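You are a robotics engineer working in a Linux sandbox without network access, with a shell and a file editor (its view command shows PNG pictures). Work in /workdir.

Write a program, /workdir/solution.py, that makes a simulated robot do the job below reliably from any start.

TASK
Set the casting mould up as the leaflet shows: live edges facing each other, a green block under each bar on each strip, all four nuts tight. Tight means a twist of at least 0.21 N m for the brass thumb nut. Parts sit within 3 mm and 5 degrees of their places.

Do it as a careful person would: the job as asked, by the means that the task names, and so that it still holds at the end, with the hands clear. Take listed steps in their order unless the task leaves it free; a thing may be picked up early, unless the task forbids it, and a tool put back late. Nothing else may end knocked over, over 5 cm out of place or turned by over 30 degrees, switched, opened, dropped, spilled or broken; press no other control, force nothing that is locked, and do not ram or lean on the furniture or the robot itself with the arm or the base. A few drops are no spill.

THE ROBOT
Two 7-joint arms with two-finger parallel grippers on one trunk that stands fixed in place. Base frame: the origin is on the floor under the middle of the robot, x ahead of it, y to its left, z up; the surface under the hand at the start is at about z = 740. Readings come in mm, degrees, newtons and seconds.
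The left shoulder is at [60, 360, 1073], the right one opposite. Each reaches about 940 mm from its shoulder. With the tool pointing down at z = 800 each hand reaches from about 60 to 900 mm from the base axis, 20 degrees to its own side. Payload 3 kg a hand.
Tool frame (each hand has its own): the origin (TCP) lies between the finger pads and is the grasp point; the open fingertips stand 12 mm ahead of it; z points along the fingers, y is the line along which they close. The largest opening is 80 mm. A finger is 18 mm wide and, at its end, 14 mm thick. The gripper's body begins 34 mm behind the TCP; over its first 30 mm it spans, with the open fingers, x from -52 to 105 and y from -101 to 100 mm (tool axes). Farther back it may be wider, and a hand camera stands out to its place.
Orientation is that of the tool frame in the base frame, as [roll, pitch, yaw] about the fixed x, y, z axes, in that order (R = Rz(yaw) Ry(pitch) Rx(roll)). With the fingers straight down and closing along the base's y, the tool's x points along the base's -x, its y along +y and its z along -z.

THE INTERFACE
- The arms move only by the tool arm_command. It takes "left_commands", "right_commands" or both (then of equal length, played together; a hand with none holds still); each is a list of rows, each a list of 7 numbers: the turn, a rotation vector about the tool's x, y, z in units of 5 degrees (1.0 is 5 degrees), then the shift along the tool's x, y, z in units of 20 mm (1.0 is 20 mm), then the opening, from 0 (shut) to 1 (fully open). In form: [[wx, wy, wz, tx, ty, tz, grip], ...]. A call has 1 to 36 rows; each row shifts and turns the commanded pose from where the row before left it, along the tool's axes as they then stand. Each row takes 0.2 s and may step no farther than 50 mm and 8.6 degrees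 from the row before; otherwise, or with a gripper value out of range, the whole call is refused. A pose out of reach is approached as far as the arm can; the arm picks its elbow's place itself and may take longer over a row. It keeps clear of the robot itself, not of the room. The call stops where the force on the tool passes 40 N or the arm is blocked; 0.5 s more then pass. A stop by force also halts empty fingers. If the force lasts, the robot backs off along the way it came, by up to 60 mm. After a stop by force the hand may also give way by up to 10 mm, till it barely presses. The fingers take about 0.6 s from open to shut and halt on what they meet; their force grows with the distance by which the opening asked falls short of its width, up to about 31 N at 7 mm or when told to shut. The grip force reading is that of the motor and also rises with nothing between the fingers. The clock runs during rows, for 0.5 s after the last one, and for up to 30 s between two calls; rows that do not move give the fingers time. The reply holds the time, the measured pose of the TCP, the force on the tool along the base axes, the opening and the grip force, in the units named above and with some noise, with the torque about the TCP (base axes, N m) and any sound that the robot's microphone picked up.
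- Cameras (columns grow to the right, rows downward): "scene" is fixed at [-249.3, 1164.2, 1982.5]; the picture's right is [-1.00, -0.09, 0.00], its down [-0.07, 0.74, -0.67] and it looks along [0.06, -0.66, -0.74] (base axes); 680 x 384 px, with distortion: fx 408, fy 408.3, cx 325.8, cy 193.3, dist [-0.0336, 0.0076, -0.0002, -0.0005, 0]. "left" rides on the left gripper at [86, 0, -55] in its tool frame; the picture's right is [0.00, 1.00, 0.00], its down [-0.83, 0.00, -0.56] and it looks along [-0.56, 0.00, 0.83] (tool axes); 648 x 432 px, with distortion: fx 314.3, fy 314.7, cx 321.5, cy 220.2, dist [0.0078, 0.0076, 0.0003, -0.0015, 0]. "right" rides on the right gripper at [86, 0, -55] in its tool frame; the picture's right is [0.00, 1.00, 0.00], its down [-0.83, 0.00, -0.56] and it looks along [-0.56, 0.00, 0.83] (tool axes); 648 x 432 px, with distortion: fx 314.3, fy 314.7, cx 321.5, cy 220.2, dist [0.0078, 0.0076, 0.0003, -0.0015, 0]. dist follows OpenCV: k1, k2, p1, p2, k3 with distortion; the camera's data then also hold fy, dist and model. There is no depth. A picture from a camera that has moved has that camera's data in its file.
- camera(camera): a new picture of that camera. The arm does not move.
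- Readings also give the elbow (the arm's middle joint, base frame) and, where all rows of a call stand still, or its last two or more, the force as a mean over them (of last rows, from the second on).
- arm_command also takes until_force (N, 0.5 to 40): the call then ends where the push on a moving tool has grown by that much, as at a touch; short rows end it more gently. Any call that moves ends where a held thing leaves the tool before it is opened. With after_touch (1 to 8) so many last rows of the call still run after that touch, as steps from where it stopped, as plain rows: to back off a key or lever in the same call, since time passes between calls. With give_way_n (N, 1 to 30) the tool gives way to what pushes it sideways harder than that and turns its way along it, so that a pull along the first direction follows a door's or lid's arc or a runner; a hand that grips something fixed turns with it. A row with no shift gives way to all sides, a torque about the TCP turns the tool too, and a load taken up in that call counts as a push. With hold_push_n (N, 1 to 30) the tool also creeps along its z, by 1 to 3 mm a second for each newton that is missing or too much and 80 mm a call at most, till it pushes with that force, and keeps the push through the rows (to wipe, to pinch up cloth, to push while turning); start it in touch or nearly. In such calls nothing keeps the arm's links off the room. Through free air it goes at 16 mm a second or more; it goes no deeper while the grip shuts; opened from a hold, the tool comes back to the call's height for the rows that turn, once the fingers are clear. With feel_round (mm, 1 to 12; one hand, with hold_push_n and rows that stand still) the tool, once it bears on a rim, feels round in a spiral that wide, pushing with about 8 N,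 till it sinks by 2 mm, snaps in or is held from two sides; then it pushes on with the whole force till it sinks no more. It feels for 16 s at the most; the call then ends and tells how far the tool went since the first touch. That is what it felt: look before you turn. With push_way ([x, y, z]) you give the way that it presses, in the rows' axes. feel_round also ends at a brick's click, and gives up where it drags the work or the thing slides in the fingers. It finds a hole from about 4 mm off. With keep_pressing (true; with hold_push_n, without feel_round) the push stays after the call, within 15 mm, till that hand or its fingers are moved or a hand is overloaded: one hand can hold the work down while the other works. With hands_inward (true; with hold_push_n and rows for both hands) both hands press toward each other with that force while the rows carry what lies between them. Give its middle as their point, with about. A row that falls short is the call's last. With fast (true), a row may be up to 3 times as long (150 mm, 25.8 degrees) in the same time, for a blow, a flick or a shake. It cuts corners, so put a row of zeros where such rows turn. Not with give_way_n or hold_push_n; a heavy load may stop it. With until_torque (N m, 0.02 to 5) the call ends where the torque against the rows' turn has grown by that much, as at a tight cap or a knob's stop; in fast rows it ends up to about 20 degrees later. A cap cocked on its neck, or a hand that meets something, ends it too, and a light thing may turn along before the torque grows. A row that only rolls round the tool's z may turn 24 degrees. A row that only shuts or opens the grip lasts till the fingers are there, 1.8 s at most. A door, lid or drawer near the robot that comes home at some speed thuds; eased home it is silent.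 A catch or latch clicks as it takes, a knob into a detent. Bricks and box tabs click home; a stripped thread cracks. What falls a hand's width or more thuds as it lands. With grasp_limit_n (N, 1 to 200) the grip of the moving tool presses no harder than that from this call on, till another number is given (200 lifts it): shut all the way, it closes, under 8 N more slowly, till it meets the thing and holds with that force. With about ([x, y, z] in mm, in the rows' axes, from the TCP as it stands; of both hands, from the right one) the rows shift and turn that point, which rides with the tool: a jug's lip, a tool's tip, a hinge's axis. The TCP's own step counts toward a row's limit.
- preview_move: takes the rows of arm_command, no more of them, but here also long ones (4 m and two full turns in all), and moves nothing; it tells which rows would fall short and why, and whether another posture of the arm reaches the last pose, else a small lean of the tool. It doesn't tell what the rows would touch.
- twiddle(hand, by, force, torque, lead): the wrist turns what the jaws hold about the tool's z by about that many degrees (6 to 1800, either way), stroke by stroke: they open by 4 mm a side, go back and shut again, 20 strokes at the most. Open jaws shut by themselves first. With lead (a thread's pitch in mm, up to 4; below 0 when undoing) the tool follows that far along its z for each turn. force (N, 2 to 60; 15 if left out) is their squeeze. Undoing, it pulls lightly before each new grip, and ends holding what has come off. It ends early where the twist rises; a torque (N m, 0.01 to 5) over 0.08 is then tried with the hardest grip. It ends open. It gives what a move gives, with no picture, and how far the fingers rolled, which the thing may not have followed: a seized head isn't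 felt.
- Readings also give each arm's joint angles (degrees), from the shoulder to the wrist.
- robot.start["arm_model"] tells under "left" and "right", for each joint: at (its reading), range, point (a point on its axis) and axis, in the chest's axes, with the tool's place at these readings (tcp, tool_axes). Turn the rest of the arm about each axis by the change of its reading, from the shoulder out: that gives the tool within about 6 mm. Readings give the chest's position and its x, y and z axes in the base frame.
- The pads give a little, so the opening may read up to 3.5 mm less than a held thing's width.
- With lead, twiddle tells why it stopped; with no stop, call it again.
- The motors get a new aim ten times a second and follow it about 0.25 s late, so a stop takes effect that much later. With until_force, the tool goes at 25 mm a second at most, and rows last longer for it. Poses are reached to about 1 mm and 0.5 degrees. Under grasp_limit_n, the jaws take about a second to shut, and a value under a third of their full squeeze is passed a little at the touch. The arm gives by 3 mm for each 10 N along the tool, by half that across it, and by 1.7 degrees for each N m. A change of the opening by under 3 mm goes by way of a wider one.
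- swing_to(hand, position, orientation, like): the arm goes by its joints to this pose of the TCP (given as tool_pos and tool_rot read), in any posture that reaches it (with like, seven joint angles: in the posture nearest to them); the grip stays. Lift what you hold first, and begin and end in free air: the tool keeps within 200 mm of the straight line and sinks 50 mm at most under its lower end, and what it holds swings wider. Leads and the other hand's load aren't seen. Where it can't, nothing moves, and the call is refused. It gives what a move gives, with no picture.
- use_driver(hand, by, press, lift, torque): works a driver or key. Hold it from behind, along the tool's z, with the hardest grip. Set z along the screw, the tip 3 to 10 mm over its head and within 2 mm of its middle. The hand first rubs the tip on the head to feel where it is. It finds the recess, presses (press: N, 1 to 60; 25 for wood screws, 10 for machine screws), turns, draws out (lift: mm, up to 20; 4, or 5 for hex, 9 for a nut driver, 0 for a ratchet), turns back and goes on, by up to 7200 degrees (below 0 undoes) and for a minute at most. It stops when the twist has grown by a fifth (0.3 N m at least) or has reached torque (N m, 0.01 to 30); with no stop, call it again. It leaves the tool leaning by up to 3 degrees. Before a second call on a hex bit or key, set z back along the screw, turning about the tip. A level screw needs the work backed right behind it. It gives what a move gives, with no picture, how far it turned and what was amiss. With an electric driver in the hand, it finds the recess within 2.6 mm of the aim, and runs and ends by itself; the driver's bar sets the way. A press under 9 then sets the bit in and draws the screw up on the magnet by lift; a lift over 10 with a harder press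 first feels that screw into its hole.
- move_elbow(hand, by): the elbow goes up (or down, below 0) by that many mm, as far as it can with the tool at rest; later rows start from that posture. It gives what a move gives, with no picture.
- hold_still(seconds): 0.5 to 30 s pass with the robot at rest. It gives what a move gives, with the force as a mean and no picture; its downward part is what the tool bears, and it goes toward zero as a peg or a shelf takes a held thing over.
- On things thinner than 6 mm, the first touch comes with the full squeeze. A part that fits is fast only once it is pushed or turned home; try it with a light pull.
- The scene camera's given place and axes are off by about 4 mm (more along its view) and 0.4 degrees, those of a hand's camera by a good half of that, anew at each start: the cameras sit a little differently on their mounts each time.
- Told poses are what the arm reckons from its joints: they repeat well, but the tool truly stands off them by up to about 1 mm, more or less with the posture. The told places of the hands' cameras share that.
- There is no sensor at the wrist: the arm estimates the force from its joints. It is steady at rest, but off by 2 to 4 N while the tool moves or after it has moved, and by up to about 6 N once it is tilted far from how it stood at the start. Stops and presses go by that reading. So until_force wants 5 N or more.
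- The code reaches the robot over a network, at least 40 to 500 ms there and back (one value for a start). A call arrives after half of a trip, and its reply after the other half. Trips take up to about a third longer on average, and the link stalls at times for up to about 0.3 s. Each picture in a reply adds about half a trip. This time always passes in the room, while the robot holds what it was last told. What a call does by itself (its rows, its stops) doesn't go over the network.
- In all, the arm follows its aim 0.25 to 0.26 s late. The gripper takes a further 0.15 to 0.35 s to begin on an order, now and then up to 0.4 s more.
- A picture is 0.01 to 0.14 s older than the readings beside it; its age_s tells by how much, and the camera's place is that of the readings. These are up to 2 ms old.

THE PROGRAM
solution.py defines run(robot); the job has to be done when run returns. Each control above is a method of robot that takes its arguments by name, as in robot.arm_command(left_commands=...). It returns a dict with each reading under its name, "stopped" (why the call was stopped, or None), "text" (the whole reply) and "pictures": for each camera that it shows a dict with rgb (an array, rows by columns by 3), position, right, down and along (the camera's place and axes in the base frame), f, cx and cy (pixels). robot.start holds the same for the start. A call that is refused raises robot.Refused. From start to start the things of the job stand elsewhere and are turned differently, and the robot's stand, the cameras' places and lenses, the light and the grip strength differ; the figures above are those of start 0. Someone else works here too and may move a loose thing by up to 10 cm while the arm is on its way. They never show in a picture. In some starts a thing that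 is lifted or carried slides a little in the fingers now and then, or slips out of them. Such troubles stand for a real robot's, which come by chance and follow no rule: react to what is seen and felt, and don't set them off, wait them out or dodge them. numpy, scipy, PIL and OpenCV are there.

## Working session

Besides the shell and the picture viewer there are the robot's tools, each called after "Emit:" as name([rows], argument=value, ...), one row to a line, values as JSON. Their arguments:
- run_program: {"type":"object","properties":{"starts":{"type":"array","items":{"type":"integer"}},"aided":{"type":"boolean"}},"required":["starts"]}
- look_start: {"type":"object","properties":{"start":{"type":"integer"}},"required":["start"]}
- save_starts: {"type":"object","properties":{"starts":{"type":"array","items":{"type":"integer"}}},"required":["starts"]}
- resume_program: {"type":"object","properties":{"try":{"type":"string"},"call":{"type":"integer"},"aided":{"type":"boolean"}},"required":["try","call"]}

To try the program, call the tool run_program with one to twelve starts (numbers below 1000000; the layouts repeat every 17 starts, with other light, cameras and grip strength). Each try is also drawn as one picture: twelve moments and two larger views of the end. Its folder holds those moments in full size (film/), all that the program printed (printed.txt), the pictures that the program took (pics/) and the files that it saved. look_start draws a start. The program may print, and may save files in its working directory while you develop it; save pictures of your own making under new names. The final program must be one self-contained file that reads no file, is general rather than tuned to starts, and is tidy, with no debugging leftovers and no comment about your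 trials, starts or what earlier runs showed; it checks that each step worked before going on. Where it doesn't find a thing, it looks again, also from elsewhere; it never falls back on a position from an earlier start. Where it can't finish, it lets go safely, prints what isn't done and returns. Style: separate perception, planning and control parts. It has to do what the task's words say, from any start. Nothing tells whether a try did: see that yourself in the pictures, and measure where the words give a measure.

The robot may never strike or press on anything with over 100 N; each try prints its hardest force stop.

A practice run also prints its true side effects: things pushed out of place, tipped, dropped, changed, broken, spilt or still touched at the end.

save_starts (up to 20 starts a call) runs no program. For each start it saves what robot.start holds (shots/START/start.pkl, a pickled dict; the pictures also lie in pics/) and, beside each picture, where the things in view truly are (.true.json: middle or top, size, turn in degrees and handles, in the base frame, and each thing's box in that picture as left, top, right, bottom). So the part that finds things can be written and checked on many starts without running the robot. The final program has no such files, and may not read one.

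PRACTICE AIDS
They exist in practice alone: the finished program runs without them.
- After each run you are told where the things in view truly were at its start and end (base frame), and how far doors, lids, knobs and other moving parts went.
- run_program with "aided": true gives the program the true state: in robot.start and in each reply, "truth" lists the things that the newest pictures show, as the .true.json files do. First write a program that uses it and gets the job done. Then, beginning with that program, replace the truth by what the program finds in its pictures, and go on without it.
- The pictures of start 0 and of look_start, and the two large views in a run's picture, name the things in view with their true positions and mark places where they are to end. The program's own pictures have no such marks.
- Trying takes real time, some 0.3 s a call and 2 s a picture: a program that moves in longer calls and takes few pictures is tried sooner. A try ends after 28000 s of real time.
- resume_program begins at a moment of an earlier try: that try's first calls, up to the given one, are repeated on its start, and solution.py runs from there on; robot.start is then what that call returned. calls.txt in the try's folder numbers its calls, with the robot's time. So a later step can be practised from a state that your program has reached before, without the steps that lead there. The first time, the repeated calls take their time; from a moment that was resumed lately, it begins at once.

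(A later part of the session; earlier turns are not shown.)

```bash
cd /workdir && cut -c1-210 runs/025_start9/printed.txt | grep -v '^ *$' | head -120
```

```text
[37|38] cal right True [552.8 176.1 757.6] h-91.4 t0.1 [-1.4  1.   1.4  0.1  0.1 -0.6]
[48|53] cal left True [553.2 174.4 758.1] h-91.7 t0.0 [ 1.9  0.2 -1.3 -0.   0.1 -0. ]
[48|53] missing {}
[48|53] plan long wall [550.  454.7 770. ] h0.1 t0.0 left c7 hold[ 0.  0. 23.] p0 tw[34.2 -0.  -0. ] -> slot [609.2 172.8 773.1]
[54|82]  confirm long wall [550.3 454.1 770.2] h-0.1 t0.8 s0.57 d[ 0.3 -0.6  0.2 -0.7  0.3 -0.2] ERR[ 0.3 -0.9  0.2] t0
[54|82] plan long wall [550.3 454.1 770. ] h-0.1 t0.0 left c7 hold[ 0.  0. 23.] p0 tw[34. -0. -0.] -> slot [609.2 172.8 773.1]
[57|88]   lower gap 0.5 xy [ 0.1 -0. ] F [-1.   0.9 -0.7] T [-1.6 -0.6  1.1] 
[58|89]   close w 11.5 F [-0.9  1.1 -0.3] Tz 0.09
[58|89]   take left [-0.   0.  23.5] planned [ 0.  0. 23.] J [ -5.6  23.2  -4.6 136.3   5.2  20.8 -15. ]
[61|92] DROP long wall [552.2 454.5 846. ] h0.2 t20.1
[64|96]   close w 0.0 F [-2.6  0.3  1. ] Tz -0.06
injected drop
[76|108]  search long wall ['[551.9 435.1 759.8] h0.1 t105.5 r-90 s0.45 ERR[-0.1 -0.9 -0.2] t106']
[76|108] missing {}
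[82|144]  confirm long wall [552.4 434.8 759.2] h0.0 t105.8 s0.48 d[ 0.4 -1.2  0.6  0.3 -0.1 -0.1] ERR[ 0.4 -1.2 -0.8] t106
there is no way to take a long wall
[90|155]  confirm long wall [552.3 434.9 759.2] h0.1 t105.8 s0.47 d[-0.  -1.4  0.3  0.   0.   0. ] ERR[ 0.3 -1.1 -0.8] t106
there is no way to take a long wall
[98|166]  confirm long wall NONE [552.3 434.9 760.5] h0.1 t105.8
a long wall is not where it was
[109|179]  search long wall ['[552.6 435.3 759.6] h0.0 t105.8 r-90 s0.44 ERR[ 0.6 -0.7 -0.4] t106']
[109|179] missing {'long wall': 1}
[135|229]  search long wall ['[552.3 436.3 760.6] h-0.0 t90.8 r90 s0.47 ERR[0.3 0.3 0.6] t106']
[135|229] missing {'long wall': 1}
[163|285]  search long wall ['[552.7 435.5 757.5] h180.0 t89.3 r90 s0.49 ERR[ 0.7 -0.5 -2.5] t106']
[163|285] missing {'long wall': 1}
[163|285] plan long wall [550.  394.7 770. ] h-180.0 t0.0 left c14 hold[ 0.  0. 23.] p0 tw[-139.    0.    0.] -> slot [609.  173.1 773.1]
[171|326]  confirm long wall [550.5 394.5 770.1] h180.0 t0.4 s0.77 d[-0.5  0.2  0.1  0.4 -0.2 -0.1] ERR[ 0.5 -0.5  0.1] t0
[171|326] plan long wall [550.5 394.5 770. ] h180.0 t0.0 left c14 hold[ 0.  0. 23.] p0 tw[-139.1    0.     0. ] -> slot [609.  173.1 773.1]
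[174|332]   lower gap -0.2 xy [0.4 0.2] F [-1.6 -0.5  0.2] T [ 1.  -1.4  0.9] 
[175|333]   close w 11.5 F [-2.1 -1.1  1.2] Tz 0.10
[175|333]   take left [-0.5  0.  22.8] planned [ 0.  0. 23.] J [  15.5   23.7  -16.8  137.3   18.7   20.9 -197.5]
[179|338]  held long wall s0.76 n25 d(tool)[-0.   0.4  0.4] rot[-0.3 -0.3  0.1] in tool [-0.6  0.4 23.2] ERR[ 0.4 -0.2  0.4] t0
[181|340]  held long wall s0.75 n24 d(tool)[-0.   0.   0.2] rot[ 0.  -0.3 -0.2] in tool [-0.6  0.4 23.4] ERR[-0.1  0.1  0.1] t0
[183|343]   lower gap 0.5 xy [ 0.3 -0.5] F [-1.6 -1.6 -1.6] T [-0.2 -1.4  1.1] 
[185|346]   lower gap 6.9 xy [ 0.3 -0.5] F [-0.9 -0.3  1.2] T [-3.1 -1.3  1.8] stopped in row 6 (
[186|347]   press [0.  0.2 2.8] F [-0.9  2.2  4. ] T [-3.7 -1.4 -1.3] 
[187|349]   press [ 0.5 -1.2  2.8] F [1.  0.5 5.4] T [-3.8 -1.2  0.6] 
[188|350]   press [-0.2 -0.6  2.7] F [ 0.3 -1.   4.2] T [-2.  -1.5  2.4] 
[189|352]   press [-1.  -0.4  2.8] F [-2.5  0.4  7. ] T [-2.1  0.6 -1. ] 
[190|353]   press [-1.1  0.4  2.5] F [-4.1  3.4  6.1] T [-2.7  0.9 -0.9] 
[191|354]   press [-0.5  1.2  2.7] F [-2.1  2.8  5.7] T [-0.1  0.2  1.8] 
[192|356]   press [0.4 0.4 2.6] F [0.2 1.5 7.1] T [ 0.2 -1.5 -0.9] 
[193|358]   press [ 1.4 -0.9  2.6] F [ 2.8 -0.9  6.3] T [ 1.2 -3.   2. ] 
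[194|359]   press [ 1.6 -1.7  2.6] F [ 4.  -2.6  5.5] T [-0.3 -2.   3.1] 
[195|360]   press [ 0.8 -1.6  2.6] F [ 1.2 -2.2  6.4] T [-0.3 -1.3 -0.7] 
[196|362]   press [-0.8 -1.   0.1] F [ 0.  -3.4  2.8] T [2.3 0.1 0.8] 
[198|365] plan short wall [692.2 494.  770. ] h4.4 t0.0 left c6 hold[ 0.  0. 23.] p0 tw[37.5  0.   0. ] -> slot [550.1  68.7 772.9]
[204|372]  confirm short wall [691.9 494.1 769.2] h4.4 t1.5 s0.89 d[-0.4  0.1 -0.8 -1.5  0.   0. ] ERR[-0.1 -0.9 -0.8] t0
[204|372] plan short wall [691.9 494.1 770. ] h4.4 t0.0 left c6 hold[ 0.  0. 23.] p0 tw[37.5  0.   0. ] -> slot [550.1  68.7 772.9]
[207|377]   lower gap 0.4 xy [-0.2  0. ] F [ 0.1  1.2 -0.4] T [-0.9  0.9  3.6] 
[208|378]   close w 11.4 F [-0.1  1.2 -0.4] Tz 0.39
[208|378]   take left [-0.2 -0.  23.4] planned [ 0.  0. 23.] J [ 21.4  47.9 -36.2 102.   38.8  43.5 -30.5]
[211|381] DROP short wall [659.2 385.9 846.2] h4.9 t19.9
[214|386]   close w 0.0 F [-1.8  0.6  0.3] Tz 0.16
injected drop
[226|398]  search long wall ['[551.8 435.3 756.5] h0.2 t91.6 r90 s0.47 ERR[-0.2 -0.7 -3.5] t105']
[226|398]  search short wall ['[673.6 389.8 758.7] h9.3 t90.4 r-90 s0.86 ERR[-0.4 -1.2  0.7] t89']
[226|398] missing {'long wall': 1}
[226|398] plan short wall [673.6 389.8 761.3] h9.3 t90.4 left c41 hold[-41.2   8.9   0. ] p90 tw[51.9  0.8 -3.2] -> RELAY [400. 220. 940.]
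[232|436]  confirm short wall [673.9 389.9 758.2] h9.3 t90.7 s0.85 d[ 0.6 -3.   0.   0.3 -0.  -0.1] ERR[-0.1 -1.1  0.2] t89
[232|436] plan short wall [673.9 389.9 761.5] h9.3 t90.7 left c41 hold[-41.2   8.9   0. ] p90 tw[51.8  1.1 -3.1] -> RELAY [400. 220. 940.]
[235|442]   lower gap 0.2 xy [-0.4  0.1] F [-1.6 -0.3  1.3] T [-1.5  0.   0.6] 
[236|444]   close w 41.3 F [-2.3  1.3 -0.6] Tz 0.00
[236|444]   take left [-41.8   7.9  -0. ] planned [-41.2   8.9   0. ] J [ 35.2  41.  -34.6 119.5  43.9  29.4 -21.7]
[246|460]   close w 11.4 F [0.  0.  1.2] Tz 0.15
[246|460]   take right [41.6  0.  22.5] planned [41.2 -0.  22.9] J [  70.8   19.9   -6.4  126.4   47.2   -6.9 -113.1]
[250|466] onward ('slot', array([550.3,  68.9, 773.5]))
[253|471]  held short wall s0.65 n21 d(tool)[-0.2 -0.7 -0.1] rot[-0.8 -0.1  0.1] in tool [-37.3  -0.8  29.2] ERR[-2.4 -0.3  2.7] t179
[253|471]  base [552.1 175.9 757.8] h-91.3 t0.1 d [-1.  -1.4 -0.6  0.4]  ERR[-0.9  0.9 -0.2] t0
[255|473]  held short wall s0.79 n20 d(tool)[-0.  0.  0.] rot[ 0.1  0.1 -0.1] in tool [-37.3  -0.8  29.3] ERR[-2.6 -0.1  2.9] t179
[257|479]   lower gap 0.1 xy [ 0.8 -0.9] F [-0.2 -0.8  0.2] T [-0.5  2.5  0.6] 
[259|482] plan red strip [590.  -27.3 761. ] h-179.7 t0.0 right c12 hold[-22.    0.2  14. ] p0 tw[104.2   0.    0. ] -> slot [522.  176.6 769.4]
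[265|492]  confirm red strip [589.8 -26.6 759.4] h-179.7 t0.4 s0.82 d[ 0.1 -0.7 -1.6 -0.3 -0.1  0. ] ERR[-0.2  1.4 -1.6] t0
[265|492] plan red strip [589.8 -26.6 761. ] h-179.7 t0.0 right c12 hold[-22.    0.2  14. ] p0 tw[104.2   0.    0. ] -> slot [522.  176.6 769.4]
[268|498]   lower gap 0.4 xy [ 0.6 -0.7] F [-0.6 -0.4  0. ] T [0.  0.3 0.3] 
[269|499]   close w 36.6 F [-0.8 -0.5 -0.3] Tz 0.07
[269|499]   take right [-22.6   0.2  14.5] planned [-22.    0.2  14. ] J [  51.7   44.7  -21.6  102.9   25.8   37.1 -165.4]
[273|505]  held red strip s0.77 n40 d(tool)[-0.7 -0.5  0.7] rot[-0.2 -0.5  0.4] in tool [-23.3  -0.6  15.2] ERR[-1.7  0.6  0.9] t0
[273|505]  base [553.  175.9 757.4] h-91.4 t0.1 d [ 0.   0.8  0.  -0.1]  ERR[ 0.   0.9 -0.6] t0
[275|506]  held red strip s0.64 n38 d(tool)[-0.2 -0.3  0.5] rot[ 0.1  0.1 -0.3] in tool [-23.5  -0.9  15.6] ERR[-1.5  0.2  1.2] t0
[275|506]  base [553.1 177.8 757.5] h-91.3 t0.1 d [-1.9 -0.   0.1  0.1]  ERR[ 0.1  2.8 -0.5] t0
[277|510]   lower gap 0.9 xy [ 1.3 -0.2] F [-0.1 -0.1 -1.7] T [0.3 1.5 1.9] 
The mould is set up and all four nuts are tight.
[283|520] END
```

```bash
cd /workdir && ls runs | tr '\n' ' '; echo; grep -n -B4 -A4 "left the tool\|not in the fingers" runs/0{19,20,22,23}*/printed.txt | cut -c1-230 | head -120
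```

```text
002_start1 003_start0 004_start0 005_start0 006_start0 007_start0 008_start13 008_start15 008_start3 008_start4 008_start6 008_start8 009_start1 009_start10 009_start11 009_start12 009_start14 009_start16 009_start2 009_start5 009_start7 009_start9 010_start0 011_start1 012_start1 013_start1 014_start1 015_start1 016_start1 017_start1 018_start1 019_start1 019_start2 019_start3 019_start9 020_start3 021_start1 021_start2 021_start3 021_start9 022_start12 022_start3 022_start5 022_start8 023_start3 024_start1 024_start2 024_start6 024_start9 025_start1 025_start2 025_start6 025_start9 
runs/019_start2/printed.txt-15-[76|106]  confirm yellow strip [ 639.  -281.1  760.4] h179.9 t0.5 s0.94 d[ 0.3 -0.4 -0.6 -0.3  0.5 -0.1]
runs/019_start2/printed.txt-16-[76|106] plan yellow strip [ 639.  -281.1  760.4] h179.9 t0.5 right c17 hold[-14.    2.9   5. ] p0 tw[-52.3   0.2  -0.5] -> slot [664.8  -6.3 770.2]
runs/019_start2/printed.txt-17-[79|112]   lower gap -0.3 xy [ 0.6 -0.7] F [-0.4 -0.1  1.4] T [-1.5 -3.4  2.7] 
runs/019_start2/printed.txt-18-[80|114]   close w 31.7 F [ 0.2 -0.4  0.6]
runs/019_start2/printed.txt:19:[83|117] STOP stopped in row 9 (right hand): the held thing left the tool; the commanded pose is now the measured one
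runs/019_start2/printed.txt:20:the right arm was stopped: stopped in row 9 (right hand): the held thing left the tool; the commanded pose is now the measured one
runs/019_start2/printed.txt-21-[85|120] plan yellow strip [ 646.6 -171.4  865. ] h-143.6 t0.1 right c17 hold[-14.    2.9   5. ] p0 tw[-26.5   0.1  -0. ] -> slot [664.8  -6.3 770.2]
runs/019_start2/printed.txt-22-[91|125]  confirm yellow strip NONE [ 646.6 -171.4  865. ] h-143.6 t0.1
runs/019_start2/printed.txt-23-a yellow strip is not where it was
runs/019_start2/printed.txt-24-[100|136]  base [636.1  -6.3 758.1] h-92.7 t0.1 d [ 1.4  1.6 -0.1 -0. ]
--
runs/019_start9/printed.txt-124-[269|367]   close w 22.9 F [-2.4 -0.3  0.5]
runs/019_start9/printed.txt-125-[273|371]  held block s0.53 n21 d(tool)[-0.1 -0.2 -0.6] rot[-0.  11.9  0. ] in tool [-0.4 -0.2  9. ]
runs/019_start9/printed.txt-126-[273|371]  base [553.2 174.7 758.4] h-91.8 t0.1 d [-0.2  0.1  0.  -0. ]
runs/019_start9/printed.txt-127-[275|372]  held block s0.09 n10 d(tool)[ 1.3 -0.2 -1.2] rot[ 0.1 -0.7 -0. ] in tool [ 0.8 -0.4  7.8]
runs/019_start9/printed.txt:128:a block is not in the fingers as it should be
runs/019_start9/printed.txt-129-[279|380]   lower gap 2.8 xy [ 0.8 -0.3] F [-2.   1.1  5.6] T [-0.3  2.   1.9] 
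runs/019_start9/printed.txt-130-[281|383] plan block [552.8 -56.3 760. ] h-44.7 t0.0 left c5 hold[ 0.  0. 10.] p0 tw[-4.5 -0.  -0. ] -> slot [521.2 230.7 793.4]
runs/019_start9/printed.txt-131-[287|390]  confirm block [551.9 -55.  758.9] h-44.7 t2.3 s0.82 d[-1.5  0.3 -1.1 -1.6 -1.7 -0. ]
runs/019_start9/printed.txt-132-[287|390] plan block [551.9 -55.  758.9] h-44.7 t2.3 left c5 hold[ 0.  0. 10.] p0 tw[-4.6 -0.  -0. ] -> slot [521.2 230.7 793.4]
--
runs/019_start9/printed.txt-134-[291|396]   close w 23.0 F [-2.7  2.3  1.3]
runs/019_start9/printed.txt-135-[295|402]  held block s0.67 n26 d(tool)[-9.3 -0.6  8.5] rot[ 0.2 10.6 -0. ] in tool [-9.3 -0.6 17.7]
runs/019_start9/printed.txt-136-[295|402]  base [553.1 174.7 758.4] h-91.7 t0.1 d [-0.  -0.1  0.   0.1]
runs/019_start9/printed.txt-137-[297|403]  held block s0.22 n14 d(tool)[ 0.3  0.  -0.1] rot[-0.2  0.1 -0. ] in tool [-9.1 -0.6 17.6]
runs/019_start9/printed.txt:138:a block is not in the fingers as it should be
runs/019_start9/printed.txt-139-[301|412]   lower gap -0.8 xy [-0.3 -0.1] F [-1.7  0.3 -0.9] T [-0.1 -1.6  1.3] 
runs/019_start9/printed.txt-140-[303|414] plan block [551.7 -56.  760. ] h-89.8 t0.0 left c5 hold[ 0.  0. 10.] p0 tw[-4.5 -0.  -0. ] -> slot [521.1 230.7 793.4]
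runs/019_start9/printed.txt-141-[309|422]  confirm block [553.  -48.7 759.2] h179.4 t2.4 s0.76 d[ -7.3   1.3  -0.8   1.8  -2.  -90.8]
runs/019_start9/printed.txt-142-[309|422] plan block [553.  -48.7 759.2] h179.4 t2.4 left c5 hold[ 0.  0. 10.] p0 tw[-5.9 -0.  -0. ] -> slot [521.1 230.7 793.4]
--
runs/019_start9/printed.txt-144-[313|429]   close w 23.0 F [-2.3  0.7  1.6]
runs/019_start9/printed.txt-145-[317|434]  held block s0.69 n26 d(tool)[-10.4  -0.3   9.7] rot[-0.  11.8  0. ] in tool [-10.6  -0.3  19.7]
runs/019_start9/printed.txt-146-[317|434]  base [553.1 174.7 758.5] h-91.8 t0.1 d [ 0.1  0.1  0.  -0.1]
runs/019_start9/printed.txt-147-[319|436]  held block s0.26 n16 d(tool)[-1.5 -0.1  1.9] rot[-0.1  8.1  0. ] in tool [-12.1  -0.4  21.5]
runs/019_start9/printed.txt:148:a block is not in the fingers as it should be
runs/019_start9/printed.txt-149-[323|445]   lower gap -1.0 xy [-0.1  0.2] F [-2.7  1.   0. ] T [-1.8  0.1  2.7] 
runs/019_start9/printed.txt-150-[325|448] plan block [552.  -55.8 760. ] h-89.9 t0.0 left c5 hold[ 0.  0. 10.] p0 tw[-4.7  0.   0. ] -> slot [521.2 230.7 793.4]
runs/019_start9/printed.txt-151-[331|455]  confirm block [551.6 -46.8 759.5] h-0.0 t2.0 s0.74 d[-9.  -0.3 -0.5 -1.7 -1.5 89.9]
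runs/019_start9/printed.txt-152-[331|455] plan block [551.6 -46.8 759.5] h-0.0 t2.0 left c5 hold[ 0.  0. 10.] p0 tw[-5.4 -0.  -0. ] -> slot [521.2 230.7 793.4]
--
runs/019_start9/printed.txt-166-[359|497]   close w 22.7 F [-2.   0.3 -0.8]
runs/019_start9/printed.txt-167-[363|502]  held block s0.68 n24 d(tool)[-11.3  -0.3  10.1] rot[-0.1 12.5 -0. ] in tool [-11.9  -0.3  19.3]
runs/019_start9/printed.txt-168-[363|502]  base [553.2 174.8 758.5] h-91.8 t0.1 d [-0. -0.  0. -0.]
runs/019_start9/printed.txt-169-[365|503]  held block s0.21 n14 d(tool)[-0.1  0.2  0.6] rot[ 0.1 -0.3 -0. ] in tool [-12.   -0.1  19.9]
runs/019_start9/printed.txt:170:a block is not in the fingers as it should be
runs/019_start9/printed.txt-171-[369|512]   lower gap -0.4 xy [-0.4 -0. ] F [-1.7  0.1  1.1] T [ 0.4 -1.   0.8] 
runs/019_start9/printed.txt-172-[371|514] plan block [551.6 -56.1 760. ] h-90.1 t0.0 left c5 hold[ 0.  0. 10.] p0 tw[-4.8  0.   0. ] -> slot [521.3 230.8 793.4]
runs/019_start9/printed.txt-173-[377|522]  confirm block [552.1 -49.8 759.1] h-135.2 t2.5 s0.78 d[ -6.2   0.5  -0.9   1.2  -2.2 -45.1]
runs/019_start9/printed.txt-174-[377|522] plan block [552.1 -49.8 759.1] h-135.2 t2.5 left c5 hold[ 0.  0. 10.] p0 tw[-5.4  0.   0. ] -> slot [521.3 230.8 793.4]
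--
runs/019_start9/printed.txt-235-[510|712]   close w 22.9 F [-1.6  1.5  1.4]
runs/019_start9/printed.txt-236-[514|720]  held block s0.56 n20 d(tool)[-10.3  -0.4   9.5] rot[-0.1 10.8 -0. ] in tool [-10.5  -0.4  20.4]
runs/019_start9/printed.txt-237-[514|720]  base [552.9 175.1 758.4] h-91.4 t0.1 d [ 1.3 -0.   0.  -0.1]
runs/019_start9/printed.txt-238-[516|721]  held block s0.14 n12 d(tool)[-0.  -0.  -0.5] rot[-0.   0.1  0. ] in tool [-10.5  -0.4  19.8]
runs/019_start9/printed.txt:239:a block is not in the fingers as it should be
runs/019_start9/printed.txt-240-[520|730]   lower gap -0.3 xy [1.1 0.8] F [-2.   0.8  1.4] T [-2.8 -0.8  0.9] 
runs/019_start9/printed.txt-241-[522|732] plan block [553.2 -55.2 760. ] h-89.6 t0.0 left c6 hold[ 0.  0. 10.] p0 tw[-4.5  0.   0. ] -> slot [585.1 119.2 793.4]
runs/019_start9/printed.txt-242-[528|738]  confirm block [552.9 -46.3 759.6] h179.6 t2.2 s0.77 d[ -8.9  -0.2  -0.4   0.5  -2.4 -90.8]
runs/019_start9/printed.txt-243-[528|738] plan block [552.9 -46.3 759.6] h179.6 t2.2 left c6 hold[ 0.  0. 10.] p0 tw[-5.9  0.   0. ] -> slot [585.1 119.2 793.4]
--
runs/019_start9/printed.txt-245-[532|746]   close w 23.0 F [-1.3  0.1  0.6]
runs/019_start9/printed.txt-246-[536|750]  held block s0.65 n24 d(tool)[-8.2 -0.3  7.8] rot[-0.1  9.2 -0. ] in tool [-7.7 -0.3 17.8]
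runs/019_start9/printed.txt-247-[536|750]  base [552.9 175.  758.4] h-91.5 t0.1 d [ 0.   0.   0.  -0.1]
runs/019_start9/printed.txt-248-[538|752]  held block s0.21 n16 d(tool)[-9.3 -0.4 10.5] rot[0.  3.8 0. ] in tool [-17.   -0.7  28.3]
runs/019_start9/printed.txt:249:a block is not in the fingers as it should be
runs/019_start9/printed.txt-250-[542|761]   lower gap -0.1 xy [ 1.3 -0.2] F [-1.2 -0.1  0.8] T [-1.7  0.3  1.5] 
runs/019_start9/printed.txt-251-[544|763] plan block [553.3 -56.2 760. ] h-89.9 t0.0 left c6 hold[ 0.  0. 10.] p0 tw[-4.7  0.   0. ] -> slot [585.  119.2 793.4]
runs/019_start9/printed.txt-252-[550|769]  confirm block [553.6 -49.8 759.4] h-135.1 t1.9 s0.76 d[ -6.4   0.3  -0.6  -0.7  -1.9 -45.2]
runs/019_start9/printed.txt-253-[550|769] plan block [553.6 -49.8 759.4] h-135.1 t1.9 left c6 hold[ 0.  0. 10.] p0 tw[-5.4 -0.  -0. ] -> slot [585.  119.2 793.4]
--
runs/019_start9/printed.txt-255-[554|776]   close w 23.0 F [-0.6  0.1  1.3]
runs/019_start9/printed.txt-256-[558|781]  held block s0.63 n24 d(tool)[-8.6 -0.2  8.3] rot[-0.1 10.1 -0. ] in tool [-8.2 -0.2 18. ]
runs/019_start9/printed.txt-257-[558|781]  base [552.9 175.2 758.4] h-91.5 t0.1 d [-0.2 -0.  -0.   0. ]
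runs/019_start9/printed.txt-258-[560|783]  held block s0.13 n11 d(tool)[-8.4 -0.1  8.8] rot[-0.1  3.9 -0. ] in tool [-16.6  -0.3  26.8]
runs/019_start9/printed.txt:259:a block is not in the fingers as it should be
runs/019_start9/printed.txt-260-[564|793]   lower gap -0.2 xy [ 0.5 -0.3] F [-1.3 -0.9  0.6] T [-1.  -0.8  2.3] 
runs/019_start9/printed.txt-261-[566|795] plan block [552.6 -56.3 760. ] h-89.8 t0.0 left c6 hold[ 0.  0. 10.] p0 tw[-4.6 -0.  -0. ] -> slot [585.1 119.3 793.4]
runs/019_start9/printed.txt-262-[572|801]  confirm block [553.5 -51.1 759.8] h-0.0 t2.1 s0.75 d[-5.2  0.9 -0.2 -1.9 -1.3 89.8]
runs/019_start9/printed.txt-263-[572|801] plan block [553.5 -51.1 759.8] h-0.0 t2.1 left c6 hold[ 0.  0. 10.] p0 tw[-5.2 -0.  -0. ] -> slot [585.1 119.3 793.4]
--
runs/019_start9/printed.txt-265-[576|808]   close w 23.0 F [-1.3  0.7  0.4]
runs/019_start9/printed.txt-266-[580|813]  held block s0.60 n22 d(tool)[-9.7 -0.5  9.9] rot[-0.  11.3 -0. ] in tool [-9.4 -0.5 20.1]
runs/019_start9/printed.txt-267-[580|813]  base [552.9 175.  758.4] h-91.5 t0.1 d [ 0.2  0.   0.  -0.1]
runs/019_start9/printed.txt-268-[582|815]  held block s0.19 n15 d(tool)[-9.  -0.2  9.9] rot[ 0.1  3.8 -0. ] in tool [-18.5  -0.8  30. ]
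runs/019_start9/printed.txt:269:a block is not in the fingers as it should be
runs/019_start9/printed.txt-270-[586|823]   lower gap -0.8 xy [0.5 0.7] F [-2.   0.7  1.8] T [-0.2 -1.8  1.9] 
runs/019_start9/printed.txt-271-[588|826] plan block [552.6 -55.4 760. ] h-89.7 t0.0 left c6 hold[ 0.  0. 10.] p0 tw[-4.6 -0.  -0. ] -> slot [585.  119.1 793.4]
runs/019_start9/printed.txt-272-[594|832]  confirm block [555.  -47.2 758.8] h-179.7 t2.1 s0.77 d[ -8.1   2.4  -1.2   1.6  -1.7 -90. ]
runs/019_start9/printed.txt-273-[594|832] plan block [555.  -47.2 758.8] h-179.7 t2.1 left c6 hold[ 0.  0. 10.] p0 tw[-5.2  0.   0. ] -> slot [585.  119.1 793.4]
--
runs/019_start9/printed.txt-275-[598|839]   close w 23.0 F [ 0.8  0.  -0.6]
runs/019_start9/printed.txt-276-[602|843]  held block s0.65 n24 d(tool)[-9.2 -0.5  8.1] rot[-0.1 10.7 -0. ] in tool [-9.2 -0.5 17.6]
runs/019_start9/printed.txt-277-[602|843]  base [552.9 175.  758.4] h-91.5 t0.1 d [ 0. -0.  0.  0.]
runs/019_start9/printed.txt-278-[604|845]  held block s0.20 n15 d(tool)[-0.5 -0.2  0.8] rot[-0.1 -6.   0. ] in tool [-9.7 -0.7 18.4]
runs/019_start9/printed.txt:279:a block is not in the fingers as it should be
runs/019_start9/printed.txt-280-[608|854]   lower gap -0.3 xy [ 0.2 -0.2] F [-0.9  2.5 -0.3] T [-5.2  0.   2.2] 
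runs/019_start9/printed.txt-281-[610|856] plan block [552.3 -56.2 760. ] h-89.7 t0.0 left c6 hold[ 0.  0. 10.] p0 tw[-4.5  0.   0. ] -> slot [585.  119.1 793.4]
runs/019_start9/printed.txt-282-[616|862]  confirm block [553.  -49.1 759.2] h-0.0 t1.9 s0.73 d[-7.1  0.7 -0.8 -2.2 -0.2 89.7]
runs/019_start9/printed.txt-283-[616|862] plan block [553.  -49.1 759.2] h-0.0 t1.9 left c6 hold[ 0.  0. 10.] p0 tw[-5.3 -0.  -0. ] -> slot [585.  119.1 793.4]
--
runs/019_start9/printed.txt-285-[620|869]   close w 23.0 F [-2.1 -0.6  2.7]
runs/019_start9/printed.txt-286-[624|874]  held block s0.68 n25 d(tool)[-9.7 -0.5  8.9] rot[-0.1 11.5 -0. ] in tool [-10.2  -0.5  18.2]
runs/019_start9/printed.txt-287-[624|874]  base [552.9 174.8 758.4] h-91.6 t0.1 d [ 0.2 -0.   0.  -0. ]
runs/019_start9/printed.txt-288-[626|876]  held block s0.15 n13 d(tool)[-9.7  0.  11.8] rot[-0.3 14.1 -0. ] in tool [-19.9  -0.5  30. ]
runs/019_start9/printed.txt:289:a block is not in the fingers as it should be
runs/019_start9/printed.txt-290-[630|884]   lower gap -0.5 xy [-0.2  0. ] F [-3.2  0.   0.2] T [-0.9 -2.2  2.2] 
runs/019_start9/printed.txt-291-Not done, still to be placed: block, bar, bar, nut, nut, nut, nut
runs/019_start9/printed.txt-292-[634|891] END
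--
runs/022_start12/printed.txt-65-[177|242]   press [-1.3  0.5  3. ] F [-7.2  2.2  7.9] T [-1.5  1.3 -1.4] 
runs/022_start12/printed.txt-66-[178|244]   press [-1.7 -1.   3. ] F [-7.1 -1.3  6.6] T [-3.   0.9  0. ] 
runs/022_start12/printed.txt-67-[179|245]   press [-1.  -1.4  2.8] F [-4.2 -2.6  6.1] T [-2.9  0.1  0.5] 
runs/022_start12/printed.txt-68-a short wall won't go into its place
runs/022_start12/printed.txt:69:[183|250] STOP stopped in row 4 (right hand): the held thing left the tool; the commanded pose is now the measured one
runs/022_start12/printed.txt:70:the right arm was stopped: stopped in row 4 (right hand): the held thing left the tool; the commanded pose is now the measured one
runs/022_start12/printed.txt-71-[185|252] plan short wall [ 474.  -143.1  836.5] h19.3 t0.3 right c5 hold[ 0.  0. 23.] p0 tw[-53.3   0.3   0.2] -> slot [472.2 -78.2 773.6]
runs/022_start12/printed.txt-72-[191|257]  confirm short wall NONE [ 474.  -143.1  836.5] h19.3 t0.3
runs/022_start12/printed.txt-73-a short wall is not where it was
runs/022_start12/printed.txt-74-[200|265] missing {}
```

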